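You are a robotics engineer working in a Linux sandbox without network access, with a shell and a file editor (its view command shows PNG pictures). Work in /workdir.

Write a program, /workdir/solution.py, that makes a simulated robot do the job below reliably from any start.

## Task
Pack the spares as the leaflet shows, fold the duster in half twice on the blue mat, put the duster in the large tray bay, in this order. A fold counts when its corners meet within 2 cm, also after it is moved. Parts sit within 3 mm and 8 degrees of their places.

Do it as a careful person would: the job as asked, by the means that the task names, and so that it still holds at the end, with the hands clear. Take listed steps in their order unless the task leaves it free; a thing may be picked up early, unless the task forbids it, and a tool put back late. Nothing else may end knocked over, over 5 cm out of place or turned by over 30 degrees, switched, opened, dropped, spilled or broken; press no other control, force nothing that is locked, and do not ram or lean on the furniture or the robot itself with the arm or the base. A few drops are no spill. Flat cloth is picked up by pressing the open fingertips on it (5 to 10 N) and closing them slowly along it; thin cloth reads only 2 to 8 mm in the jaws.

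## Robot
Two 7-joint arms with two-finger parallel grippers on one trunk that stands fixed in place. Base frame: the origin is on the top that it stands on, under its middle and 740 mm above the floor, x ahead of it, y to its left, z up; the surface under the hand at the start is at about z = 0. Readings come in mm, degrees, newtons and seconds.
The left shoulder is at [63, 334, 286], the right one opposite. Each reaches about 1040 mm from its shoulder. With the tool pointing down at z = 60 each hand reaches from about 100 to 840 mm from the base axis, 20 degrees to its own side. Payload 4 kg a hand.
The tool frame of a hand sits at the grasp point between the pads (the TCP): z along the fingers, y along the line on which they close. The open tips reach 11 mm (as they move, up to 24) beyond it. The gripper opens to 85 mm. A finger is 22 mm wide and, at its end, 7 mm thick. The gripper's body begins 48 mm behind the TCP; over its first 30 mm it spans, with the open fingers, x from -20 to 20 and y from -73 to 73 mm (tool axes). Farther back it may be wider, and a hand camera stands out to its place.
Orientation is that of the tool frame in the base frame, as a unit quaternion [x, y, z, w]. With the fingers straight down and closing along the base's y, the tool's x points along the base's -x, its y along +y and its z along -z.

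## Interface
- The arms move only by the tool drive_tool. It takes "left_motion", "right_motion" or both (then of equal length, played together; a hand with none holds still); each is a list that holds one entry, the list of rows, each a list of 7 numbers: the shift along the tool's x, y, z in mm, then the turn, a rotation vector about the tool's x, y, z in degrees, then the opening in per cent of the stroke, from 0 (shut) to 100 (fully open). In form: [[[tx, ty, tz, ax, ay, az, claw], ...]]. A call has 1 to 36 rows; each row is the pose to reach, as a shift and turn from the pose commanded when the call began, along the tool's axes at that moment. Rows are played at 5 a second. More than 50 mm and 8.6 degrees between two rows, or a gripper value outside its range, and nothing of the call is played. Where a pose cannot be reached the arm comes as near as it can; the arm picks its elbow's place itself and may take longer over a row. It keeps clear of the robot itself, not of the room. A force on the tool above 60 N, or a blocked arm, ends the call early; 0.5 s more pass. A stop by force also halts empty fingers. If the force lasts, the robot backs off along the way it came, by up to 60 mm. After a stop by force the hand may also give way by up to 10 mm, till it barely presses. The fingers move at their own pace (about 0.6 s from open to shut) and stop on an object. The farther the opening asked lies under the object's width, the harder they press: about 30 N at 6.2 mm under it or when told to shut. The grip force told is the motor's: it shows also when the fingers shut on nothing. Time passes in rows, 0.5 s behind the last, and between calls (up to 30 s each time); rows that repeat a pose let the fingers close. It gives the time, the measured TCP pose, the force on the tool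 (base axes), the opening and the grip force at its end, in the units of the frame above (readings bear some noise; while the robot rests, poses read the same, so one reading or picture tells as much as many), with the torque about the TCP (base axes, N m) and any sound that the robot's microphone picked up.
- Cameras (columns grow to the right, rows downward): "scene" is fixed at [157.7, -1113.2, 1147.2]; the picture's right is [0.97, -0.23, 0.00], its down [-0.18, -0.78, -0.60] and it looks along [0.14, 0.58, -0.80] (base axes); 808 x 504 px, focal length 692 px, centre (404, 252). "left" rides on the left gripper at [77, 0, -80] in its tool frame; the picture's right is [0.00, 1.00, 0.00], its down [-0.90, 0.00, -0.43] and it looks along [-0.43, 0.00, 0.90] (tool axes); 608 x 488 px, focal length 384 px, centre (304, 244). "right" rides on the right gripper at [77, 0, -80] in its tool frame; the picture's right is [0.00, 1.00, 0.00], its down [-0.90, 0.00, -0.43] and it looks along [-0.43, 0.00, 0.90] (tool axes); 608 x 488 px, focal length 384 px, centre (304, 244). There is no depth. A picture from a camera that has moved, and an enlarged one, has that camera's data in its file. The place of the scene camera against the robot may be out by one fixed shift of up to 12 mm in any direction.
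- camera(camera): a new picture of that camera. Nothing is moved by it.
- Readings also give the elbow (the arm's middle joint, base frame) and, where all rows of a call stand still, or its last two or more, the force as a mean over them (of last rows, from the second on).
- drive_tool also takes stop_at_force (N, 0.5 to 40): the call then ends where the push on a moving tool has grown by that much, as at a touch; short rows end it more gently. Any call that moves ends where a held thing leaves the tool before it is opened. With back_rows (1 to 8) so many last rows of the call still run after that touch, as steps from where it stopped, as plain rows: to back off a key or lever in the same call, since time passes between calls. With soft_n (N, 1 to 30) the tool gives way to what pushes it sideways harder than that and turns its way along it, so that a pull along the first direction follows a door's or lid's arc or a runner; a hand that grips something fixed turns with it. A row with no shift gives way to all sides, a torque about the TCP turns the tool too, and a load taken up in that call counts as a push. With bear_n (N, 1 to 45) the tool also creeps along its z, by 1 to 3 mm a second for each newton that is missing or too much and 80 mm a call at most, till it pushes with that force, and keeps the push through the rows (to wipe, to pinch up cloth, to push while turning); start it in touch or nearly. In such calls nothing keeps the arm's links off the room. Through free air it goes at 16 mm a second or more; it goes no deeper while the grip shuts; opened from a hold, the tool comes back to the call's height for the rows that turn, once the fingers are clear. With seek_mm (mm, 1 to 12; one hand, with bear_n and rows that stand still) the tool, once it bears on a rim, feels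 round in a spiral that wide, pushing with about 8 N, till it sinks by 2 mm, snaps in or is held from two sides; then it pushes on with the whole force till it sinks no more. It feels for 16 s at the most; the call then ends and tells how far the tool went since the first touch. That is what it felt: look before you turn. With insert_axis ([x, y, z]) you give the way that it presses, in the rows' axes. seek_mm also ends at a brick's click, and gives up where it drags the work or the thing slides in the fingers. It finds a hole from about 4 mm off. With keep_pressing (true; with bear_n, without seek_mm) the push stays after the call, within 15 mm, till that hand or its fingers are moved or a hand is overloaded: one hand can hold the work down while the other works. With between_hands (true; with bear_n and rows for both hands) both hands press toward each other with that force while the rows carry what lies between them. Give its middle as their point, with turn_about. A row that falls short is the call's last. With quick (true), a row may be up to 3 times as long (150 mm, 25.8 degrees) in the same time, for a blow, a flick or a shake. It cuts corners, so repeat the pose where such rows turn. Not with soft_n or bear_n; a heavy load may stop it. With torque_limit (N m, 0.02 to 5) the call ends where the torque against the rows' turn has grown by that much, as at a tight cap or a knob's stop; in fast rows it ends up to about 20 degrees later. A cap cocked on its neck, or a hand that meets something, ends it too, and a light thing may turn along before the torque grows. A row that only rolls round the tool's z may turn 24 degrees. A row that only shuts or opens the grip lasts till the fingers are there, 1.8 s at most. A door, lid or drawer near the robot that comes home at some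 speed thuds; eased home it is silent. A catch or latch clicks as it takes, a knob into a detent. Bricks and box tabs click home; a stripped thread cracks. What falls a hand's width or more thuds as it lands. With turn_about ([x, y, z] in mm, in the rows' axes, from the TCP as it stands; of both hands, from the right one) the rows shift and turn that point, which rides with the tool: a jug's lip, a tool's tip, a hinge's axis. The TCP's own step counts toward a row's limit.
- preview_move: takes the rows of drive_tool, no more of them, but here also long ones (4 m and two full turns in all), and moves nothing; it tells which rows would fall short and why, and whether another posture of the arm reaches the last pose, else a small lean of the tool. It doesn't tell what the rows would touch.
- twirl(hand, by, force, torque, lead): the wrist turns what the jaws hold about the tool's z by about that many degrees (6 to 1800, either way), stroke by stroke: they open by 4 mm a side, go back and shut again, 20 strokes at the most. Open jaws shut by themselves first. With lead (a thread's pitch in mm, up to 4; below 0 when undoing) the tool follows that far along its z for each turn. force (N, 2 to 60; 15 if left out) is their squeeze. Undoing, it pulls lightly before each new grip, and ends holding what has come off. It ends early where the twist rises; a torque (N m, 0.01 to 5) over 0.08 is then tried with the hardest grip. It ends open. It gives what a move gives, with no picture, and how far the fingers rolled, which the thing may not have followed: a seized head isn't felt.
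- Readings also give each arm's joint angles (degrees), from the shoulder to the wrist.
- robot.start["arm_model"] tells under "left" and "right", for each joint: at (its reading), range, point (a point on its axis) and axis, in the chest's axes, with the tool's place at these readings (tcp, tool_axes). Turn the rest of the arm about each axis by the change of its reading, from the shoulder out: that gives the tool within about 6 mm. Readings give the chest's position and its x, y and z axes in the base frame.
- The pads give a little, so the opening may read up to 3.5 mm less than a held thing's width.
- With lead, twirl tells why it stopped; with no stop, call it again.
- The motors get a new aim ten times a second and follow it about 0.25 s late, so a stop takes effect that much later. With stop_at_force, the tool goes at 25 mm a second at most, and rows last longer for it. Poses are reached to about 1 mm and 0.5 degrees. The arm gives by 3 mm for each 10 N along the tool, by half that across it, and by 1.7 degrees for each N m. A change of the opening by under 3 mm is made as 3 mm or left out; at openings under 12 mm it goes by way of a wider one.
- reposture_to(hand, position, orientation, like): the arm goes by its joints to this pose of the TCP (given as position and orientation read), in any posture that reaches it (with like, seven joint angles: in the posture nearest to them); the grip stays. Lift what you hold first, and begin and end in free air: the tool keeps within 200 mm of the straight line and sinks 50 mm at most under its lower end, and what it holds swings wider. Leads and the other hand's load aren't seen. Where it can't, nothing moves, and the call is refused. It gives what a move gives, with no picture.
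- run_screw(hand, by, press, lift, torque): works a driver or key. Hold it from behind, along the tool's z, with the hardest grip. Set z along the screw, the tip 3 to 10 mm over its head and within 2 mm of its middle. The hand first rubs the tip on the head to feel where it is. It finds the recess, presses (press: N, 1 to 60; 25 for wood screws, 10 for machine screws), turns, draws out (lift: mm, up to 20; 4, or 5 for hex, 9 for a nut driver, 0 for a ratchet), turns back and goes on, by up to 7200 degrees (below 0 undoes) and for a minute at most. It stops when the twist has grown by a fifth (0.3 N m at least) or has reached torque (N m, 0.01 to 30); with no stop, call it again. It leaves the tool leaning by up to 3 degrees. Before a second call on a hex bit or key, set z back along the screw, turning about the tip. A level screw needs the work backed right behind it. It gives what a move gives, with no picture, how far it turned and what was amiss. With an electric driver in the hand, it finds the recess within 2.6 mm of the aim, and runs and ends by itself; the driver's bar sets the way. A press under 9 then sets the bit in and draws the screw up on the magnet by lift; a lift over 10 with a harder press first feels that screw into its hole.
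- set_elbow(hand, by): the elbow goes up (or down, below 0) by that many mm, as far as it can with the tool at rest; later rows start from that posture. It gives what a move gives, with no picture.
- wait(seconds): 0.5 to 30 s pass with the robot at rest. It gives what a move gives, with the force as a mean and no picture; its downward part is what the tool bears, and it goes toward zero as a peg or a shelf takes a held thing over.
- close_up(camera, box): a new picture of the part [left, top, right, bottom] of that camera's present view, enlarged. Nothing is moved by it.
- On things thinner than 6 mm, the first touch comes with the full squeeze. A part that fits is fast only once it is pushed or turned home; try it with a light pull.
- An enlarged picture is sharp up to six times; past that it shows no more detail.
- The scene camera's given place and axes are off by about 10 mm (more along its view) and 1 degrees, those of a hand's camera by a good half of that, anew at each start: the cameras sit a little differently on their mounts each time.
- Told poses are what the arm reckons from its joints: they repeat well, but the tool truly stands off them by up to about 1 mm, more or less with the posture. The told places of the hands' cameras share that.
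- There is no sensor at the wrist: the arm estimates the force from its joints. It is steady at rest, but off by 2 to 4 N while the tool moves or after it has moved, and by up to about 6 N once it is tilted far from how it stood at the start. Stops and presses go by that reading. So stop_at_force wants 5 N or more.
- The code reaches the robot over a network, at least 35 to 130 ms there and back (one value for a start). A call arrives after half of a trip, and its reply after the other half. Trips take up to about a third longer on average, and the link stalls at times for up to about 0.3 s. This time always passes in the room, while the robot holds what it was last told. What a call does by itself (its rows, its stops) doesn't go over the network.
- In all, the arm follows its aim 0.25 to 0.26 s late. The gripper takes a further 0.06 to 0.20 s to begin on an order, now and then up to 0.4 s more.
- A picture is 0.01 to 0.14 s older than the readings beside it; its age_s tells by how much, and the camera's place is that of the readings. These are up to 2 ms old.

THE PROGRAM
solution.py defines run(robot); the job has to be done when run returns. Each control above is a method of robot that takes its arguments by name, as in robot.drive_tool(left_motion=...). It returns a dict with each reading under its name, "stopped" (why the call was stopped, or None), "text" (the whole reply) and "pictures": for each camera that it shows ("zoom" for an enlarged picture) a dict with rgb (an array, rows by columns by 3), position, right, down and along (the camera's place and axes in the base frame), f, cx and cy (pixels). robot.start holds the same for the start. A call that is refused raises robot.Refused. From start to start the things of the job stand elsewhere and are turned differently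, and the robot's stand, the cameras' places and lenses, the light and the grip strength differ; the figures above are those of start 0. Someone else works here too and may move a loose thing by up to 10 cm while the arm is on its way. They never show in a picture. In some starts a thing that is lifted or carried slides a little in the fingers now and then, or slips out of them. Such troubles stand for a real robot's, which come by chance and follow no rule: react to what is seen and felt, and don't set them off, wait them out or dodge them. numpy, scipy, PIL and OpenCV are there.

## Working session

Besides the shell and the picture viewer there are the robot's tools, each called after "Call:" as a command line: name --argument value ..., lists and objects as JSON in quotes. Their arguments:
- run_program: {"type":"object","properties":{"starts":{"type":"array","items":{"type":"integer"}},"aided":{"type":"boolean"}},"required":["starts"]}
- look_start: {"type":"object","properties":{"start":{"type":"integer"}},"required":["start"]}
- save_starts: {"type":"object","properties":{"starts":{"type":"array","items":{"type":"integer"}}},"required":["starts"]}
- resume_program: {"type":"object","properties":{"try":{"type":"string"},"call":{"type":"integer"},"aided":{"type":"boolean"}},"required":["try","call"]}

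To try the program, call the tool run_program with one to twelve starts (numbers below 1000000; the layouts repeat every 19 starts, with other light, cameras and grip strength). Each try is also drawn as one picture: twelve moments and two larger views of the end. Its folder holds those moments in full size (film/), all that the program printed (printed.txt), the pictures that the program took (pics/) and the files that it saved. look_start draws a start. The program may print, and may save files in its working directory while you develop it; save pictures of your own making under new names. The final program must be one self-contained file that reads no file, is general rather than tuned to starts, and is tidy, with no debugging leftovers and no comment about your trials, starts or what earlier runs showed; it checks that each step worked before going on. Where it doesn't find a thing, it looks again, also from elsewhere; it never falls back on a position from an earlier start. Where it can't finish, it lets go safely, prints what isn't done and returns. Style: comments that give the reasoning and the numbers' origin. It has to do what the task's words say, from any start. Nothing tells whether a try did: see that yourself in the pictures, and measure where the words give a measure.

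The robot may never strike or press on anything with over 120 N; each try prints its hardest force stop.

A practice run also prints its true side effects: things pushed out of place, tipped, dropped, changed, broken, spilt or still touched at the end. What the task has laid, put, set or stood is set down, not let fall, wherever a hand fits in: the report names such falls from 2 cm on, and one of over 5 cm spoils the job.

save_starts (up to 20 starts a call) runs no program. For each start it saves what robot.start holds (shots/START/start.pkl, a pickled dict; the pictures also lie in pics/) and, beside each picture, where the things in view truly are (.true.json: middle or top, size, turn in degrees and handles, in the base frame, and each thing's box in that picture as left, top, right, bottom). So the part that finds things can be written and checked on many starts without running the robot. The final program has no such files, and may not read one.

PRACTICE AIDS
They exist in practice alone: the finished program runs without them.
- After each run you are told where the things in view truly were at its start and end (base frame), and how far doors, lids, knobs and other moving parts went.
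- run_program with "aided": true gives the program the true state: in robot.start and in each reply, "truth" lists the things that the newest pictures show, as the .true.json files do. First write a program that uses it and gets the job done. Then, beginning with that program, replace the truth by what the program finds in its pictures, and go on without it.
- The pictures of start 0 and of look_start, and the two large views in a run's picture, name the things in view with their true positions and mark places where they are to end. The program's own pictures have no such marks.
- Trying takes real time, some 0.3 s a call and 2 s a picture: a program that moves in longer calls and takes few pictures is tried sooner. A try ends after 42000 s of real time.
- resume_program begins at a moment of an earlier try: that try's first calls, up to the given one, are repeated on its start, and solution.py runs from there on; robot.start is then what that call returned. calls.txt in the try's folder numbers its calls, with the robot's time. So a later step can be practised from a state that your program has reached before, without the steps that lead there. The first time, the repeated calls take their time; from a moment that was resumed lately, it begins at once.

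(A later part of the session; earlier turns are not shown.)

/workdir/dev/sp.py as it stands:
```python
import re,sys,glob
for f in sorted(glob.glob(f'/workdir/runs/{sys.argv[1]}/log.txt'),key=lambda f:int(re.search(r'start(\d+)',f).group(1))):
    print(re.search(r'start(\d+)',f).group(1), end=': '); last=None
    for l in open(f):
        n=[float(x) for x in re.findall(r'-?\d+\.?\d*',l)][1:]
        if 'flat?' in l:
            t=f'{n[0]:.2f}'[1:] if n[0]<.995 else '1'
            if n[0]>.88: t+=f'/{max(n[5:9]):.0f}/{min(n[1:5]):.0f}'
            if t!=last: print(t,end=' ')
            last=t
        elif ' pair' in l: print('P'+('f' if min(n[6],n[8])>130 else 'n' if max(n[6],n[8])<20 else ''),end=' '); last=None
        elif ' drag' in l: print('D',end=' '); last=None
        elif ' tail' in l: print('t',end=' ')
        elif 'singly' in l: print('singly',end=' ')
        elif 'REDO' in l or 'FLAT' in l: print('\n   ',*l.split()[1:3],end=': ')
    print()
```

Call:
run_program --starts '[68,69,70,71,72,73,74,75,76,77,78,79]' --aided true

```text
start 68: the program ran to its end; ended at 761 s after 358 calls; force stops 0; side effects: none; picture: runs/192_start68/film.png
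truly, at the start (base frame, mm): spares tray middle [354.0, -403.0, 12.0], turned -45.0 degrees; red wire nozzle middle [521.0, -623.0, 23.0], turned -38.0 degrees; yellow wire nozzle middle [402.0, -568.0, 23.0], turned -74.0 degrees; green wire nozzle middle [565.0, -534.0, 23.0], turned -72.0 degrees; spare sensor middle [592.0, -405.0, 23.0], turned -43.0 degrees; oil dropper middle [672.0, -420.0, 37.0], turned -43.0 degrees; grease pot middle [377.0, -630.0, 16.0], turned -66.0 degrees; test wire spool middle [503.0, -507.0, 17.0], turned -62.0 degrees; fuse pack middle [476.0, -572.0, 16.0], turned -38.0 degrees; duster middle [148.0, -157.0, 23.0], its own corners [[51.0, -182.0, 16.0], [137.0, -205.0, 5.0], [158.0, -205.0, 18.0], [185.0, -83.0, 4.0]], 24% lying open; blue mat top [124.0, -166.0, 3.0], turned -45.0 degrees; large tray bay top [309.0, -448.0, 4.0], turned -45.0 degrees; leaflet middle [603.0, -113.0, 133.0], turned -47.0 degrees
truly, at the end (base frame, mm): spares tray middle [354.0, -403.0, 12.0], turned -45.0 degrees; red wire nozzle middle [521.0, -623.0, 23.0], turned -38.0 degrees; yellow wire nozzle middle [402.0, -568.0, 23.0], turned -74.0 degrees; green wire nozzle middle [565.0, -534.0, 23.0], turned -72.0 degrees; spare sensor middle [592.0, -405.0, 23.0], turned -43.0 degrees; oil dropper middle [672.0, -420.0, 37.0], turned -43.0 degrees; grease pot middle [377.0, -630.0, 16.0], turned -66.0 degrees; test wire spool middle [503.0, -507.0, 17.0], turned -62.0 degrees; fuse pack middle [476.0, -572.0, 16.0], turned -38.0 degrees; duster middle [319.0, -458.0, 11.0], its own corners [[312.0, -369.0, 6.0], [333.0, -373.0, 21.0], [319.0, -361.0, 6.0], [325.0, -369.0, 6.0]], 26% lying open; blue mat top [124.0, -166.0, 3.0], turned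 -45.0 degrees; large tray bay top [309.0, -448.0, 4.0], turned -45.0 degrees; leaflet middle [603.0, -113.0, 133.0], turned -47.0 degrees
the duster does not lie in the bay with its corners together

start 69: the program ran to its end; ended at 687 s after 306 calls; force stops 0; side effects: none; picture: runs/192_start69/film.png
truly, at the start (base frame, mm): spares tray middle [354.0, -403.0, 12.0], turned -45.0 degrees; red wire nozzle middle [525.0, -610.0, 23.0], turned -6.0 degrees; yellow wire nozzle middle [372.0, -654.0, 23.0], turned -81.0 degrees; green wire nozzle middle [570.0, -536.0, 23.0], turned -37.0 degrees; spare sensor middle [568.0, -404.0, 23.0], turned -69.0 degrees; oil dropper middle [628.0, -465.0, 37.0], turned -70.0 degrees; grease pot middle [453.0, -645.0, 16.0], turned -52.0 degrees; test wire spool middle [482.0, -499.0, 17.0], turned -47.0 degrees; fuse pack middle [417.0, -584.0, 16.0], turned -64.0 degrees; duster middle [148.0, -157.0, 23.0], its own corners [[51.0, -182.0, 16.0], [137.0, -205.0, 5.0], [158.0, -205.0, 18.0], [185.0, -83.0, 4.0]], 24% lying open; blue mat top [124.0, -166.0, 3.0], turned -45.0 degrees; large tray bay top [309.0, -448.0, 4.0], turned -45.0 degrees; leaflet middle [591.0, -110.0, 133.0], turned -61.0 degrees
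truly, at the end (base frame, mm): spares tray middle [354.0, -403.0, 12.0], turned -45.0 degrees; red wire nozzle middle [525.0, -610.0, 23.0], turned -6.0 degrees; yellow wire nozzle middle [372.0, -654.0, 23.0], turned -81.0 degrees; green wire nozzle middle [570.0, -536.0, 23.0], turned -37.0 degrees; spare sensor middle [568.0, -404.0, 23.0], turned -69.0 degrees; oil dropper middle [628.0, -465.0, 37.0], turned -70.0 degrees; grease pot middle [453.0, -645.0, 16.0], turned -52.0 degrees; test wire spool middle [482.0, -499.0, 17.0], turned -47.0 degrees; fuse pack middle [417.0, -584.0, 16.0], turned -64.0 degrees; duster middle [181.0, -111.0, 6.0], its own corners [[228.0, -281.0, 17.0], [-4.0, -134.0, 9.0], [140.0, 62.0, 9.0], [369.0, -87.0, 1.0]], 90% lying open; blue mat top [124.0, -166.0, 3.0], turned -45.0 degrees; large tray bay top [309.0, -448.0, 4.0], turned -45.0 degrees
the duster does not lie in the bay with its corners together

start 70: the program ran to its end; ended at 805 s after 345 calls; force stops 0; side effects: none; picture: runs/192_start70/film.png
truly, at the start (base frame, mm): spares tray middle [354.0, -403.0, 12.0], turned -45.0 degrees; red wire nozzle middle [559.0, -437.0, 23.0], turned -19.0 degrees; yellow wire nozzle middle [373.0, -596.0, 23.0], turned -33.0 degrees; green wire nozzle middle [507.0, -633.0, 23.0], turned -28.0 degrees; spare sensor middle [578.0, -351.0, 23.0], turned -45.0 degrees; oil dropper middle [514.0, -552.0, 37.0], turned -20.0 degrees; grease pot middle [398.0, -645.0, 16.0], turned -48.0 degrees; test wire spool middle [493.0, -475.0, 17.0], turned -36.0 degrees; fuse pack middle [449.0, -601.0, 16.0], turned -58.0 degrees; duster middle [148.0, -157.0, 23.0], its own corners [[51.0, -182.0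, 16.0], [137.0, -205.0, 5.0], [158.0, -205.0, 18.0], [185.0, -83.0, 4.0]], 24% lying open; blue mat top [124.0, -166.0, 3.0], turned -45.0 degrees; large tray bay top [309.0, -448.0, 4.0], turned -45.0 degrees; leaflet middle [603.0, -146.0, 133.0], turned -39.0 degrees
truly, at the end (base frame, mm): spares tray middle [354.0, -403.0, 12.0], turned -45.0 degrees; red wire nozzle middle [559.0, -437.0, 23.0], turned -19.0 degrees; yellow wire nozzle middle [373.0, -596.0, 23.0], turned -33.0 degrees; green wire nozzle middle [507.0, -633.0, 23.0], turned -28.0 degrees; spare sensor middle [578.0, -351.0, 23.0], turned -45.0 degrees; oil dropper middle [514.0, -552.0, 37.0], turned -20.0 degrees; grease pot middle [398.0, -645.0, 16.0], turned -48.0 degrees; test wire spool middle [493.0, -475.0, 17.0], turned -36.0 degrees; fuse pack middle [449.0, -601.0, 16.0], turned -58.0 degrees; duster middle [210.0, -126.0, 7.0], its own corners [[147.0, 9.0, 23.0], [168.0, 12.0, 4.0], [327.0, -179.0, 4.0], [337.0, -167.0, 23.0]], 49% lying open; blue mat top [124.0, -166.0, 3.0], turned -45.0 degrees; large tray bay top [309.0, -448.0, 4.0], turned -45.0 degrees; leaflet middle [603.0, -146.0, 133.0], turned -39.0 degrees
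the duster does not lie in the bay with its corners together

start 71: the program ran to its end; ended at 1104 s after 459 calls; force stops 0; side effects: none; picture: runs/192_start71/film.png
truly, at the start (base frame, mm): spares tray middle [354.0, -403.0, 12.0], turned -45.0 degrees; red wire nozzle middle [533.0, -618.0, 23.0], turned -32.0 degrees; yellow wire nozzle middle [360.0, -636.0, 23.0], turned -33.0 degrees; green wire nozzle middle [491.0, -592.0, 23.0], turned -45.0 degrees; spare sensor middle [532.0, -480.0, 23.0], turned -50.0 degrees; oil dropper middle [661.0, -452.0, 37.0], turned -53.0 degrees; grease pot middle [431.0, -642.0, 16.0], turned -54.0 degrees; test wire spool middle [595.0, -417.0, 17.0], turned -19.0 degrees; fuse pack middle [493.0, -501.0, 16.0], turned -59.0 degrees; duster middle [148.0, -157.0, 23.0], its own corners [[51.0, -182.0, 16.0], [137.0, -205.0, 5.0], [158.0, -205.0, 18.0], [185.0, -83.0, 4.0]], 24% lying open; blue mat top [124.0, -166.0, 3.0], turned -45.0 degrees; large tray bay top [309.0, -448.0, 4.0], turned -45.0 degrees; leaflet middle [593.0, -137.0, 133.0], turned -58.0 degrees
truly, at the end (base frame, mm): spares tray middle [359.0, -410.0, 12.0], turned -43.0 degrees; red wire nozzle middle [533.0, -618.0, 23.0], turned -32.0 degrees; yellow wire nozzle middle [360.0, -636.0, 23.0], turned -33.0 degrees; green wire nozzle middle [491.0, -592.0, 23.0], turned -45.0 degrees; spare sensor middle [532.0, -480.0, 23.0], turned -50.0 degrees; oil dropper middle [661.0, -452.0, 37.0], turned -53.0 degrees; grease pot middle [431.0, -642.0, 16.0], turned -54.0 degrees; test wire spool middle [595.0, -417.0, 17.0], turned -19.0 degrees; fuse pack middle [493.0, -501.0, 16.0], turned -59.0 degrees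; duster middle [179.0, -132.0, 6.0], its own corners [[372.0, -143.0, 10.0], [196.0, 47.0, 1.0], [-12.0, -117.0, 13.0], [168.0, -302.0, 4.0]], 95% lying open; blue mat top [124.0, -166.0, 3.0], turned -45.0 degrees; large tray bay top [316.0, -456.0, 4.0], turned -43.0 degrees; leaflet middle [593.0, -137.0, 133.0], turned -58.0 degrees
the duster does not lie in the bay with its corners together

start 72: the program ran to its end; ended at 760 s after 333 calls; force stops 0; side effects: none; picture: runs/192_start72/film.png
truly, at the start (base frame, mm): spares tray middle [354.0, -403.0, 12.0], turned -45.0 degrees; red wire nozzle middle [513.0, -630.0, 23.0], turned -35.0 degrees; yellow wire nozzle middle [381.0, -624.0, 23.0], turned -56.0 degrees; green wire nozzle middle [582.0, -563.0, 23.0], turned -51.0 degrees; spare sensor middle [600.0, -420.0, 23.0], turned -26.0 degrees; oil dropper middle [652.0, -438.0, 37.0], turned -16.0 degrees; grease pot middle [445.0, -651.0, 16.0], turned -62.0 degrees; test wire spool middle [493.0, -518.0, 17.0], turned -52.0 degrees; fuse pack middle [449.0, -560.0, 16.0], turned -26.0 degrees; duster middle [148.0, -157.0, 23.0], its own corners [[51.0, -182.0, 16.0], [137.0, -205.0, 5.0], [158.0, -205.0, 18.0], [185.0, -83.0, 4.0]], 24% lying open; blue mat top [124.0, -166.0, 3.0], turned -45.0 degrees; large tray bay top [309.0, -448.0, 4.0], turned -45.0 degrees; leaflet middle [580.0, -145.0, 133.0], turned -46.0 degrees
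truly, at the end (base frame, mm): spares tray middle [354.0, -403.0, 12.0], turned -45.0 degrees; red wire nozzle middle [513.0, -630.0, 23.0], turned -35.0 degrees; yellow wire nozzle middle [381.0, -624.0, 23.0], turned -56.0 degrees; green wire nozzle middle [582.0, -563.0, 23.0], turned -51.0 degrees; spare sensor middle [600.0, -420.0, 23.0], turned -26.0 degrees; oil dropper middle [652.0, -438.0, 37.0], turned -16.0 degrees; grease pot middle [445.0, -651.0, 16.0], turned -62.0 degrees; test wire spool middle [493.0, -518.0, 17.0], turned -52.0 degrees; fuse pack middle [449.0, -560.0, 16.0], turned -26.0 degrees; duster middle [188.0, -132.0, 6.0], its own corners [[373.0, -146.0, 4.0], [180.0, 51.0, 7.0], [10.0, -118.0, 17.0], [191.0, -312.0, 4.0]], 91% lying open; blue mat top [124.0, -166.0, 3.0], turned -45.0 degrees; large tray bay top [309.0, -448.0, 4.0], turned -45.0 degrees; leaflet middle [580.0, -145.0, 133.0], turned -46.0 degrees
the duster does not lie in the bay with its corners together

start 73: the program ran to its end; ended at 949 s after 398 calls; force stops 0; side effects: none; picture: runs/192_start73/film.png
truly, at the start (base frame, mm): spares tray middle [354.0, -403.0, 12.0], turned -45.0 degrees; red wire nozzle middle [538.0, -580.0, 23.0], turned -46.0 degrees; yellow wire nozzle middle [400.0, -603.0, 23.0], turned -41.0 degrees; green wire nozzle middle [508.0, -629.0, 23.0], turned -16.0 degrees; spare sensor middle [611.0, -355.0, 23.0], turned -37.0 degrees; oil dropper middle [649.0, -448.0, 37.0], turned -8.0 degrees; grease pot middle [406.0, -674.0, 16.0], turned -32.0 degrees; test wire spool middle [490.0, -501.0, 17.0], turned -52.0 degrees; fuse pack middle [482.0, -567.0, 16.0], turned -61.0 degrees;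 duster middle [148.0, -157.0, 23.0], its own corners [[51.0, -182.0, 16.0], [137.0, -205.0, 5.0], [158.0, -205.0, 18.0], [185.0, -83.0, 4.0]], 24% lying open; blue mat top [124.0, -166.0, 3.0], turned -45.0 degrees; large tray bay top [309.0, -448.0, 4.0], turned -45.0 degrees; leaflet middle [603.0, -126.0, 133.0], turned -52.0 degrees
truly, at the end (base frame, mm): spares tray middle [354.0, -403.0, 12.0], turned -45.0 degrees; red wire nozzle middle [538.0, -580.0, 23.0], turned -46.0 degrees; yellow wire nozzle middle [400.0, -603.0, 23.0], turned -41.0 degrees; green wire nozzle middle [508.0, -629.0, 23.0], turned -16.0 degrees; spare sensor middle [611.0, -355.0, 23.0], turned -37.0 degrees; oil dropper middle [649.0, -448.0, 37.0], turned -8.0 degrees; grease pot middle [406.0, -674.0, 16.0], turned -32.0 degrees; test wire spool middle [490.0, -501.0, 17.0], turned -52.0 degrees; fuse pack middle [482.0, -567.0, 16.0], turned -61.0 degrees; duster middle [210.0, -47.0, 12.0], its own corners [[155.0, 35.0, 46.0], [158.0, -78.0, 4.0], [354.0, -157.0, 8.0], [141.0, -109.0, 4.0]], 39% lying open; blue mat top [124.0, -166.0, 3.0], turned -45.0 degrees; large tray bay top [309.0, -448.0, 4.0], turned -45.0 degrees; leaflet middle [603.0, -126.0, 133.0], turned -52.0 degrees
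the duster does not lie in the bay with its corners together

start 74: the program ran to its end; ended at 421 s after 196 calls; force stops 0; side effects: none; picture: runs/192_start74/film.png
truly, at the start (base frame, mm): spares tray middle [389.0, -438.0, 12.0], turned -45.0 degrees; red wire nozzle middle [565.0, -654.0, 23.0], turned -68.0 degrees; yellow wire nozzle middle [430.0, -607.0, 23.0], turned -25.0 degrees; green wire nozzle middle [585.0, -617.0, 23.0], turned -65.0 degrees; spare sensor middle [617.0, -457.0, 23.0], turned -24.0 degrees; oil dropper middle [612.0, -564.0, 37.0], turned -26.0 degrees; grease pot middle [404.0, -663.0, 16.0], turned -78.0 degrees; test wire spool middle [542.0, -519.0, 17.0], turned -28.0 degrees; fuse pack middle [501.0, -570.0, 16.0], turned -75.0 degrees; duster middle [184.0, -192.0, 23.0], its own corners [[86.0, -217.0, 16.0], [173.0, -241.0, 5.0], [193.0, -240.0, 18.0], [220.0, -118.0, 4.0]], 24% lying open; blue mat top [159.0, -201.0, 3.0], turned -45.0 degrees; large tray bay top [344.0, -483.0, 4.0], turned -45.0 degrees; leaflet middle [577.0, -175.0, 133.0], turned -51.0 degrees
truly, at the end (base frame, mm): spares tray middle [389.0, -438.0, 12.0], turned -45.0 degrees; red wire nozzle middle [565.0, -654.0, 23.0], turned -68.0 degrees; yellow wire nozzle middle [430.0, -607.0, 23.0], turned -25.0 degrees; green wire nozzle middle [585.0, -617.0, 23.0], turned -65.0 degrees; spare sensor middle [617.0, -457.0, 23.0], turned -24.0 degrees; oil dropper middle [612.0, -564.0, 37.0], turned -26.0 degrees; grease pot middle [404.0, -663.0, 16.0], turned -78.0 degrees; test wire spool middle [542.0, -519.0, 17.0], turned -28.0 degrees; fuse pack middle [501.0, -570.0, 16.0], turned -75.0 degrees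; duster middle [363.0, -503.0, 11.0], its own corners [[378.0, -419.0, 12.0], [349.0, -422.0, 16.0], [351.0, -407.0, 7.0], [349.0, -411.0, 8.0]], 26% lying open; blue mat top [159.0, -201.0, 3.0], turned -45.0 degrees; large tray bay top [344.0, -483.0, 4.0], turned -45.0 degrees; leaflet middle [577.0, -175.0, 133.0], turned -51.0 degrees
done

start 75: the program ran to its end; ended at 853 s after 367 calls; force stops 0; side effects: none; picture: runs/192_start75/film.png
truly, at the start (base frame, mm): spares tray middle [354.0, -403.0, 12.0], turned -45.0 degrees; red wire nozzle middle [574.0, -561.0, 23.0], turned -42.0 degrees; yellow wire nozzle middle [394.0, -611.0, 23.0], turned -33.0 degrees; green wire nozzle middle [541.0, -606.0, 23.0], turned -32.0 degrees; spare sensor middle [604.0, -425.0, 23.0], turned -52.0 degrees; oil dropper middle [635.0, -475.0, 37.0], turned -31.0 degrees; grease pot middle [485.0, -641.0, 16.0], turned -74.0 degrees; test wire spool middle [503.0, -471.0, 17.0], turned -49.0 degrees; fuse pack middle [452.0, -533.0, 16.0], turned -23.0 degrees; duster middle [148.0, -157.0, 23.0], its own corners [[51.0, -182.0, 16.0], [137.0, -205.0, 5.0], [158.0, -205.0, 18.0], [185.0, -83.0, 4.0]], 24% lying open; leaflet middle [594.0, -119.0, 133.0], turned -36.0 degrees
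truly, at the end (base frame, mm): spares tray middle [354.0, -403.0, 12.0], turned -45.0 degrees; red wire nozzle middle [574.0, -561.0, 23.0], turned -42.0 degrees; yellow wire nozzle middle [394.0, -611.0, 23.0], turned -33.0 degrees; green wire nozzle middle [541.0, -606.0, 23.0], turned -32.0 degrees; spare sensor middle [604.0, -425.0, 23.0], turned -52.0 degrees; oil dropper middle [635.0, -475.0, 37.0], turned -31.0 degrees; grease pot middle [485.0, -641.0, 16.0], turned -74.0 degrees; test wire spool middle [503.0, -471.0, 17.0], turned -49.0 degrees; fuse pack middle [452.0, -533.0, 16.0], turned -23.0 degrees; duster middle [188.0, -133.0, 7.0], its own corners [[175.0, 51.0, 4.0], [369.0, -149.0, 4.0], [202.0, -311.0, 4.0], [11.0, -120.0, 4.0]], 87% lying open; blue mat top [124.0, -166.0, 3.0], turned -45.0 degrees; large tray bay top [309.0, -448.0, 4.0], turned -45.0 degrees
the duster does not lie in the bay with its corners together

start 76: the program ran to its end; ended at 1645 s after 710 calls; force stops 0; side effects: none; picture: runs/192_start76/film.png
truly, at the start (base frame, mm): spares tray middle [389.0, -438.0, 12.0], turned -45.0 degrees; red wire nozzle middle [609.0, -462.0, 23.0], turned -26.0 degrees; yellow wire nozzle middle [434.0, -600.0, 23.0], turned -18.0 degrees; green wire nozzle middle [576.0, -572.0, 23.0], turned -57.0 degrees; oil dropper middle [600.0, -630.0, 37.0], turned -82.0 degrees; grease pot middle [522.0, -691.0, 16.0], turned -14.0 degrees; test wire spool middle [541.0, -516.0, 17.0], turned -57.0 degrees; fuse pack middle [498.0, -552.0, 16.0], turned -34.0 degrees; duster middle [184.0, -192.0, 23.0], its own corners [[86.0, -217.0, 16.0], [173.0, -241.0, 5.0], [193.0, -240.0, 18.0], [220.0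, -118.0, 4.0]], 24% lying open; blue mat top [159.0, -201.0, 3.0], turned -45.0 degrees; large tray bay top [344.0, -483.0, 4.0], turned -45.0 degrees; leaflet middle [567.0, -94.0, 133.0], turned -63.0 degrees
truly, at the end (base frame, mm): spares tray middle [389.0, -438.0, 12.0], turned -45.0 degrees; red wire nozzle middle [609.0, -462.0, 23.0], turned -26.0 degrees; yellow wire nozzle middle [434.0, -600.0, 23.0], turned -18.0 degrees; green wire nozzle middle [576.0, -572.0, 23.0], turned -57.0 degrees; spare sensor middle [660.0, -409.0, 23.0], turned -68.0 degrees; oil dropper middle [600.0, -630.0, 37.0], turned -82.0 degrees; grease pot middle [522.0, -691.0, 16.0], turned -14.0 degrees; test wire spool middle [541.0, -516.0, 17.0], turned -57.0 degrees; fuse pack middle [498.0, -552.0, 16.0], turned -34.0 degrees; duster middle [358.0, -489.0, 9.0], its own corners [[370.0, -405.0, 22.0], [350.0, -401.0, 20.0], [343.0, -406.0, 20.0], [359.0, -407.0, 28.0]], 26% lying open; blue mat top [159.0, -201.0, 3.0], turned -45.0 degrees; large tray bay top [344.0, -483.0, 4.0], turned -45.0 degrees; leaflet middle [567.0, -94.0, 133.0], turned -63.0 degrees
the duster does not lie in the bay with its corners together

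start 77: the program ran to its end; ended at 977 s after 401 calls; force stops 0; side effects: none; picture: runs/192_start77/film.png
truly, at the start (base frame, mm): spares tray middle [354.0, -403.0, 12.0], turned -45.0 degrees; red wire nozzle middle [577.0, -396.0, 23.0], turned -83.0 degrees; yellow wire nozzle middle [415.0, -602.0, 23.0], turned -61.0 degrees; green wire nozzle middle [588.0, -547.0, 23.0], turned -43.0 degrees; spare sensor middle [564.0, -450.0, 23.0], turned -37.0 degrees; oil dropper middle [628.0, -462.0, 37.0], turned -27.0 degrees; grease pot middle [480.0, -595.0, 16.0], turned -67.0 degrees; test wire spool middle [499.0, -496.0, 17.0], turned -12.0 degrees; fuse pack middle [359.0, -629.0, 16.0], turned -25.0 degrees; duster middle [148.0, -157.0, 23.0], its own corners [[51.0, -182.0, 16.0], [137.0, -205.0, 5.0], [158.0, -205.0, 18.0], [185.0, -83.0, 4.0]], 24% lying open; blue mat top [124.0, -166.0, 3.0], turned -45.0 degrees; large tray bay top [309.0, -448.0, 4.0], turned -45.0 degrees; leaflet middle [586.0, -112.0, 133.0], turned -34.0 degrees
truly, at the end (base frame, mm): spares tray middle [354.0, -403.0, 12.0], turned -45.0 degrees; red wire nozzle middle [577.0, -396.0, 23.0], turned -83.0 degrees; yellow wire nozzle middle [415.0, -602.0, 23.0], turned -61.0 degrees; green wire nozzle middle [588.0, -547.0, 23.0], turned -43.0 degrees; spare sensor middle [564.0, -450.0, 23.0], turned -37.0 degrees; oil dropper middle [628.0, -462.0, 37.0], turned -27.0 degrees; grease pot middle [480.0, -595.0, 16.0], turned -67.0 degrees; test wire spool middle [499.0, -496.0, 17.0], turned -12.0 degrees; fuse pack middle [359.0, -629.0, 16.0], turned -25.0 degrees; duster middle [192.0, -151.0, 6.0], its own corners [[18.0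, -147.0, 4.0], [184.0, -326.0, 15.0], [387.0, -156.0, 3.0], [191.0, 26.0, 12.0]], 92% lying open; blue mat top [124.0, -166.0, 3.0], turned -45.0 degrees; large tray bay top [309.0, -448.0, 4.0], turned -45.0 degrees; leaflet middle [586.0, -112.0, 133.0], turned -34.0 degrees
the duster does not lie in the bay with its corners together

start 78: the program ran to its end; ended at 870 s after 368 calls; force stops 0; side effects: none; picture: runs/192_start78/film.png
truly, at the start (base frame, mm): spares tray middle [389.0, -438.0, 12.0], turned -45.0 degrees; red wire nozzle middle [576.0, -645.0, 23.0], turned -29.0 degrees; yellow wire nozzle middle [417.0, -675.0, 23.0], turned -8.0 degrees; green wire nozzle middle [534.0, -682.0, 23.0], turned -29.0 degrees; spare sensor middle [573.0, -487.0, 23.0], turned -34.0 degrees; oil dropper middle [662.0, -529.0, 37.0], turned -29.0 degrees; grease pot middle [477.0, -666.0, 16.0], turned -54.0 degrees; test wire spool middle [530.0, -533.0, 17.0], turned -51.0 degrees; fuse pack middle [505.0, -614.0, 16.0], turned -10.0 degrees; duster middle [184.0, -192.0, 23.0], its own corners [[86.0, -217.0, 16.0], [173.0, -241.0, 5.0], [193.0, -240.0, 18.0], [220.0, -118.0, 4.0]], 24% lying open; blue mat top [159.0, -202.0, 3.0], turned -45.0 degrees; large tray bay top [344.0, -483.0, 4.0], turned -45.0 degrees; leaflet middle [563.0, -163.0, 133.0], turned -52.0 degrees
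truly, at the end (base frame, mm): spares tray middle [389.0, -438.0, 12.0], turned -45.0 degrees; red wire nozzle middle [576.0, -645.0, 23.0], turned -29.0 degrees; yellow wire nozzle middle [417.0, -675.0, 23.0], turned -8.0 degrees; green wire nozzle middle [534.0, -682.0, 23.0], turned -29.0 degrees; spare sensor middle [573.0, -487.0, 23.0], turned -34.0 degrees; oil dropper middle [662.0, -529.0, 37.0], turned -29.0 degrees; grease pot middle [477.0, -666.0, 16.0], turned -54.0 degrees; test wire spool middle [530.0, -533.0, 17.0], turned -51.0 degrees; fuse pack middle [505.0, -614.0, 16.0], turned -10.0 degrees; duster middle [236.0, -165.0, 7.0], its own corners [[182.0, -30.0, 21.0], [370.0, -216.0, 23.0], [372.0, -223.0, 16.0], [185.0, -29.0, 11.0]], 47% lying open; blue mat top [159.0, -202.0, 3.0], turned -45.0 degrees; large tray bay top [344.0, -483.0, 4.0], turned -45.0 degrees; leaflet middle [563.0, -163.0, 133.0], turned -52.0 degrees
the duster does not lie in the bay with its corners together

start 79: the program ran to its end; ended at 1337 s after 580 calls; force stops 0; side effects: none; picture: runs/192_start79/film.png
truly, at the start (base frame, mm): spares tray middle [389.0, -438.0, 12.0], turned -45.0 degrees; red wire nozzle middle [581.0, -627.0, 23.0], turned -62.0 degrees; yellow wire nozzle middle [387.0, -651.0, 23.0], turned -61.0 degrees; green wire nozzle middle [572.0, -583.0, 23.0], turned -32.0 degrees; spare sensor middle [640.0, -463.0, 23.0], turned -20.0 degrees; oil dropper middle [648.0, -558.0, 37.0], turned -32.0 degrees; grease pot middle [454.0, -704.0, 16.0], turned -15.0 degrees; test wire spool middle [543.0, -535.0, 17.0], turned -78.0 degrees; fuse pack middle [472.0, -638.0, 16.0], turned -56.0 degrees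; duster middle [184.0, -192.0, 23.0], its own corners [[86.0, -217.0, 16.0], [173.0, -241.0, 5.0], [193.0, -240.0, 18.0], [220.0, -118.0, 4.0]], 24% lying open; blue mat top [159.0, -201.0, 3.0], turned -45.0 degrees; large tray bay top [344.0, -483.0, 4.0], turned -45.0 degrees; leaflet middle [614.0, -139.0, 133.0], turned -54.0 degrees
truly, at the end (base frame, mm): spares tray middle [394.0, -444.0, 12.0], turned -44.0 degrees; red wire nozzle middle [581.0, -627.0, 23.0], turned -62.0 degrees; yellow wire nozzle middle [387.0, -651.0, 23.0], turned -61.0 degrees; green wire nozzle middle [572.0, -583.0, 23.0], turned -32.0 degrees; spare sensor middle [640.0, -463.0, 23.0], turned -20.0 degrees; oil dropper middle [648.0, -558.0, 37.0], turned -32.0 degrees; grease pot middle [454.0, -704.0, 16.0], turned -15.0 degrees; test wire spool middle [543.0, -535.0, 17.0], turned -78.0 degrees; fuse pack middle [472.0, -638.0, 16.0], turned -56.0 degrees; duster middle [224.0, -169.0, 5.0], its own corners [[403.0, -180.0, 4.0], [233.0, 5.0, 1.0], [31.0, -166.0, 4.0], [226.0, -361.0, 4.0]], 95% lying open; blue mat top [159.0, -201.0, 3.0], turned -45.0 degrees; large tray bay top [350.0, -489.0, 4.0], turned -44.0 degrees; leaflet middle [614.0, -139.0, 133.0], turned -54.0 degrees
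the duster does not lie in the bay with its corners together
```

```bash
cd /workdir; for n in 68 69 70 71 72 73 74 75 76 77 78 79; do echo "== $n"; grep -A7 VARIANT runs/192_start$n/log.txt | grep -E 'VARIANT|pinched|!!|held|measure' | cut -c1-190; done
```

```text
== 68
[93]  VARIANT (58, 26)
[102]   pinched ('l', 31, 2.0) ('r', 32, 2.8)
[105]   held 2 2.8
[110]  measure [283.  137.4 273.5 124.1] [ 4.7 14.1  0.6  0.5] 9.68 True 171,140,4 172,142,16 -91,148,29 -104,145,10 |276
[278]  VARIANT (52, 26)
[287]   pinched ('l', 30, 2.0) ('r', 33, 3.2)
[290]   held 2 3.2
[295]  measure [275.2 139.2 276.9 124.5] [0.4 7.7 2.7 1.9] 5.17 True 174,139,4 174,143,12 -92,157,26 -103,153,8 |278
== 69
[118]  VARIANT (58, 26)
[127]   pinched ('l', 30, 7.5) ('r', 31, 2.7)
[130]   held 2.7 2.7
[135]  measure [272.7 135.1 267.8 122.2] [ 6.7  3.2 16.7  4.2] 16.71 True 164,122,4 161,144,12 -108,140,10 -110,131,7 |274
[292]  VARIANT (52, 26)
[301]   !! stopped in row 5 (left hand): the held thing left the tool; the commanded pose is now the measured one
[301]   pinched ('l', 30, 13.2) ('r', 31, 12.9)
[306]  measure [270.9 256.3 270.6 252.8] [4.5 6.6 8.9 5.9] 6.56 True 153,-9,17 116,228,1 -151,172,9 -115,-69,9 |376
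== 70
[93]  VARIANT (58, 26)
[102]   pinched ('l', 30, 2.4) ('r', 33, 2.4)
[104]   !! stopped in row 6 (left hand): the arm was blocked (upper arm on something outside); the commanded pose is now the measured one the left upper arm leant on something, up to 68 N:  
[105]   !! the left upper arm leant on something, up to 15 N:  hardest press of base, trunk or arm so far: 67 N
[105]   held 2.4 2.4
[106]   !! hardest press of base, trunk or arm so far: 67 N
[107]   !! hardest press of base, trunk or arm so far: 67 N
[324]  VARIANT (52, 26)
[325]   !! hardest press of base, trunk or arm so far: 67 N
[326]   !! hardest press of base, trunk or arm so far: 67 N
[327]   !! hardest press of base, trunk or arm so far: 67 N
[328]   !! hardest press of base, trunk or arm so far: 67 N
[329]   !! hardest press of base, trunk or arm so far: 67 N
[330]   !! hardest press of base, trunk or arm so far: 67 N
== 71
[183]  VARIANT (58, 26)
[191]   !! stopped in row 13 (right hand): the held thing left the tool; the commanded pose is now the measured one
[192]   pinched ('l', 34, 4.8) ('r', 34, 2.0)
[195]   held 2.8 2
[200]  measure [271.3 121.8 272.8 153.6] [11.1  0.2  3.5  2. ] 8.37 True 170,134,4 156,166,17 -100,144,21 -103,129,16 |273
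== 72
[117]  VARIANT (58, 26)
[126]   pinched ('l', 30, 2.6) ('r', 32, 3.8)
[129]   held 2.6 1.9
[134]  measure [274.4 139.4 279.7 122.3] [1.5 2.8 3.5 4.5] 13.97 True 172,141,6 168,156,8 -100,145,12 -104,144,11 |276
[319]  VARIANT (52, 26)
[328]   !! stopped in row 4 (right hand): the held thing left the tool; the commanded pose is now the measured one
[328]   pinched ('l', 30, 14.7) ('r', 32, 14.7)
[333]  measure [275.9 240.7 273.5 256.6] [ 4.2  2.9  2.2 10.1] 6.39 True 154,-54,4 165,192,4 -111,195,7 -112,-45,17 |364
== 73
== 74
[78]  VARIANT (52, 26)
[85]   !! stopped in row 5 (left hand): the held thing left the tool; the commanded pose is now the measured one
[85]   pinched ('l', 30, 12.8) ('r', 39, 13.2)
[90]  measure [269.5 250.  270.8 269. ] [5.7 4.9 8.3 2.5] 7.61 True 150,-80,4 152,190,10 -115,176,4 -120,-64,4 |372
[116]  VARIANT (58, 26)
[124]   pinched ('l', 29, 1.9) ('r', 31, 2.9)
[127]   held 1.9 3.1
[132]  measure [275.4 139.6 276.2 129.9] [4.2 3.8 2.  2.4] 5.73 True 172,135,11 172,142,12 -95,159,8 -104,157,9 |277
== 75
[319]  VARIANT (52, 26)
[328]   !! stopped in row 5 (right hand): the held thing left the tool; the commanded pose is now the measured one
[328]   pinched ('l', 30, 12.8) ('r', 32, 12.8)
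[333]  measure [276.6 240.  269.6 253.2] [3.7 3.3 4.7 5.9] 7 True 158,-54,4 161,194,2 -117,187,4 -113,-47,4 |366
[352]  VARIANT (58, 26)
[361]   !! stopped in row 4 (right hand): the held thing left the tool; the commanded pose is now the measured one
[361]   pinched ('l', 29, 16.1) ('r', 32, 16.3)
[367]  measure [273.7 242.2 270.5 239. ] [3.6 3.6 5.6 5.6] 67.02 True 160,-48,4 164,185,4 -115,189,4 -110,-48,4 |363
== 76
[245]  VARIANT (52, 26)
[253]   pinched ('l', 28, 2.0) ('r', 31, 2.0)
[256]   held 2 2.4
[261]  measure [280.9 137.6 274.9 137.1] [7.5 5.8 0.8 0.3] 4.99 True 172,147,16 167,157,9 -106,156,9 -98,156,8 |278
[621]  VARIANT (58, 26)
[630]   pinched ('l', 29, 2.7) ('r', 31, 2.0)
[633]   held 2.7 2
[638]  measure [286.1 135.5 276.  135.1] [10.3 14.2  2.6  1.9] 9.45 True 174,142,13 157,151,4 -111,137,17 -99,150,20 |285
== 77
[170]  VARIANT (56, 0)
[178]   pinched ('l', 30, 2.5) ('r', 30, 7.6)
[181]   held 2.5 2.9
[186]  measure [280.7 121.8 270.7 141. ] [16.1  6.5  1.3  2.3] 10.85 True 171,119,4 156,140,14 -103,145,4 -100,130,4 |275
== 78
[174]  VARIANT (56, 0)
[182]   pinched ('l', 28, 7.6) ('r', 28, 2.4)
[185]   held 2.4 2.4
[190]  measure [275.  124.8 268.6 115.7] [5.9 7.9 0.5 1. ] 19.37 True 172,144,4 165,137,19 -101,142,8 -105,143,5 |276
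[351]  VARIANT (58, 26)
[360]   pinched ('l', 29, 2.8) ('r', 30, 2.0)
[363]   held 2.8 2
[368]  measure [273.  119.9 277.9 137.3] [5.9 6.6 3.7 1.5] 4.9 True 168,137,16 161,140,23 -103,139,21 -102,141,11 |271
== 79
```

```bash
cd /workdir; ls -l --time-style=full-iso runs/192_start*/film.png | awk '{print $7,$9}'; python3 dev/sp.py '192_start*' | cut -c1-900; python3 dev/f1.py '192_start*'
```

```text
00:00:00.000000000 runs/192_start68/film.png
00:00:00.000000000 runs/192_start69/film.png
00:00:00.000000000 runs/192_start70/film.png
00:00:00.000000000 runs/192_start71/film.png
00:00:00.000000000 runs/192_start72/film.png
00:00:00.000000000 runs/192_start73/film.png
00:00:00.000000000 runs/192_start74/film.png
00:00:00.000000000 runs/192_start75/film.png
00:00:00.000000000 runs/192_start76/film.png
00:00:00.000000000 runs/192_start77/film.png
00:00:00.000000000 runs/192_start78/film.png
00:00:00.000000000 runs/192_start79/film.png
68: .23 D t .47 P 1/19/267 1/8/269 
    FLAT 194: 
    REDO 359: .26 D .21 D t .46 P .98/32/254 .99/9/254 .99/3/254 1/3/263 
    FLAT 589: 
    REDO 760: 
69: .22 D t .43 P .95/7/258 .98/11/258 .98/6/258 Pf 1/3/266 
    FLAT 265: 
    REDO 379: .25 D t .51 P .91/27/227 .94/16/257 .95/19/256 .97/12/263 .97/13/263 Pf .97/9/250 .98/7/259 
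    FLAT 660: 
    REDO 687: 
70: .22 D t .49 P .99/10/265 1/4/262 
    FLAT 210: 
    REDO 262: .51 D .51 Pn .51 P .57 D t .45 D t .47 Pf .43 P .97/21/266 .96/14/265 .97/9/264 .97/10/263 .97/10/264 
    FLAT 750: 
    REDO 804: 
71: .23 D t .41 Pf singly .34 P .44 D .43 P .42 P .97/16/254 .98/7/258 
    FLAT 418: 
    REDO 468: .51 D t .45 P .43 D t .44 P .57 P .64 P .97/26/264 .96/20/256 .92/16/241 .94/21/252 .94/20/252 P .99/21/267 1/18/266 1/20/265 Pf 
    REDO 1104: 
72: .22 D t .41 P .86 Pf .99/9/260 1/11/266 1/7/268 
    FLAT 261: 
    REDO 378: .26 D t .34 P .56 P .99/17/256 1/16/254 .17 D .98/12/260 Pf 1/16/264 1/9/263 1/9/264 
    FLAT 726: 
    REDO 760: 
73: .22 D t .18 D .20 Pf .39 D t .66 P .98/8/260 .97/17/253 .97/19/252 .98/21/251 Pf .33 P .49 D t 
    REDO 530: .42 D t .44 P .30 D t .32 D t .29 D t .27 D t .35 D .40 Pf 
    REDO 949: 
74: .23 D t .51 P .98/7/265 
    FLAT 171: 
    REDO 194: .95/9/251 .96/6/254 Pf 1/6/266 
    FLAT 255: 
75: .22 D t .42 P .75 P 1/14/266 1/21/268 1/34/272 Pf 1/19/262 1/23/265 1/35/269 .91/44/240 .82 P .98/18/266 .97/28/264 .99/37/266 .98/38/264 .98/39/263 Pf .99/25/269 1/24/270 1/35/270 .99/26/263 1/30/268 Pf .99/25/260 .99/24/260 1/28/268 1/5/269 
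    FLAT 744: 
    REDO 778: .92/6/241 Pf .99/6/262 
    FLAT 820: 
    REDO 853: 
76: .23 D t singly t .33 P .39 P .99/15/259 .99/18/262 .97/37/264 .99/24/263 Pf 1/19/262 .98/18/263 .97/14/264 .97/17/265 .97/16/264 Pn 1/17/267 1/11/268 1/8/268 
    FLAT 558: 
    REDO 731: .25 D .22 D t .55 P .85 Pf .98/18/257 .98/17/256 .98/16/255 .99/12/259 Pf .95/22/236 .95/20/235 .95/22/236 .96/29/240 .97/27/240 Pn .99/19/264 .99/19/268 1/21/270 1/11/272 1/12/272 Pf 1/14/268 1/14/266 1/8/264 
    FLAT 1446: 
    REDO 1645: 
77: .22 D t .23 D t .27 D t .28 D t .24 D t .25 D t .46 P .98/7/260 
    FLAT 400: 
    REDO 518: .26 D t .21 D t .27 D t .52 P singly t .34 Pf .68 Pf .72 Pf .82 Pn 
    REDO 977: 
78: .22 D t .27 D t .41 Pf .59 Pf .57 P .97/15/268 1/8/268 
    FLAT 384: 
    REDO 426: .45 D t .48 Pf .73 Pf .69 P .99/13/258 1/14/260 1/12/267 1/12/268 Pf 1/14/260 1/13/260 1/6/260 
    FLAT 819: 
    REDO 870: 
79: .22 D t .42 P .95/7/241 Pf .98/17/255 .98/18/258 .99/15/265 .96/14/256 .96/16/258 Pn .99/14/259 1/16/263 .98/30/261 1/32/268 Pf 1/23/263 Pf 1/27/270 1/24/271 1/25/271 .95/24/238 1/42/270 P .99/28/266 .99/25/265 .99/22/268 .99/25/267 1/20/267 Pf singly 
    REDO 725: .20 D .20 D t .38 D .34 D t .56 P .88 .90/22/247 .90/23/244 .96/25/260 .98/28/264 Pf .97/17/260 .99/23/265 .99/25/264 1/22/264 1/22/265 Pn .96/13/258 .97/10/257 .98/10/249 .98/6/249 Pf 
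    REDO 1336: 
192_start68 110 off  1.3 -2.7 ['2.0', '2.8'] rot  0.1 sides 248 265 T-B left [13.  3.] right [1. 2.] z [15. 14. 26.  7.]
192_start68 295 off  3.3  0.9 ['2.0', '3.2'] rot  3.6 sides 265 273 T-B left [11.  4.] right [0. 4.] z [12.  5. 21.  4.]
192_start69 135 off  3.2  0.5 ['7.5', '2.7'] rot  2.7 sides 273 266 T-B left [2. 9.] right [-3. 22.] z [16. 11. 15.  4.]
192_start69 306 off -0.6 -0.7 ['13.2', '12.9'] rot 12.5 sides 247 265 T-B left [-36. 241.] right [-37. 237.] z [17.  1.  4.  9.]
192_start70 110 off  1.5  1.9 ['2.4', '2.4'] rot -2.0 sides 267 269 T-B left [ 2. -1.] right [ 5. 10.] z [17. 22.  9.  8.]
192_start70 341 off -4.5 -2.1 ['2.4', '7.7'] rot -1.4 sides 249 263 T-B left [-13. -17.] right [-1. 15.] z [ 9. 21. 16. 23.]
192_start71 200 off -1.0 -0.9 ['4.8', '2.0'] rot -0.8 sides 273 250 T-B left [ 3. 15.] right [-14.  32.] z [23. 21. 16.  4.]
192_start72 134 off  1.5 -4.2 ['2.6', '3.8'] rot  0.0 sides 268 270 T-B left [4. 1.] right [-4. 15.] z [4. 1. 1. 4.]
192_start72 333 off -1.0 -1.5 ['14.7', '14.7'] rot -1.2 sides 274 259 T-B left [  1. 240.] right [ 11. 246.] z [ 4.  2.  4. 18.]
192_start74 90 off  0.7  4.2 ['12.8', '13.2'] rot -1.8 sides 256 269 T-B left [  5. 240.] right [  2. 270.] z [4. 9. 4. 4.]
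192_start74 132 off -2.1  1.0 ['1.9', '2.9'] rot  0.3 sides 271 268 T-B left [9. 2.] right [0. 7.] z [4. 4. 1. 4.]
192_start75 333 off  0.7 -0.7 ['12.8', '12.8'] rot  1.2 sides 269 272 T-B left [ -4. 234.] right [  3. 248.] z [4. 1. 2. 4.]
192_start75 367 off -0.6 -0.9 ['16.1', '16.3'] rot  0.4 sides 266 270 T-B left [ -5. 237.] right [  4. 233.] z [4. 1. 5. 4.]
192_start76 261 off -1.3 -1.6 ['2.0', '2.0'] rot -0.2 sides 272 268 T-B left [-8.  0.] right [-5. 10.] z [4. 4. 4. 4.]
192_start76 638 off -1.9 -0.9 ['2.7', '2.0'] rot  0.0 sides 263 273 T-B left [-12. -13.] right [-17.   9.] z [ 4.  1. 13.  4.]
192_start77 186 off  1.9  9.9 ['2.5', '7.6'] rot -0.2 sides 266 266 T-B left [-3. 15.] right [-15.  21.] z [ 5. 14.  4. 22.]
192_start78 190 off  0.7  4.1 ['7.6', '2.4'] rot  1.3 sides 276 258 T-B left [ 4. -1.] right [-7. -7.] z [23. 15.  4.  4.]
192_start78 368 off -0.4 -2.8 ['2.8', '2.0'] rot  0.3 sides 271 268 T-B left [-1. -2.] right [-7.  3.] z [ 4. 14. 14.  4.]
```

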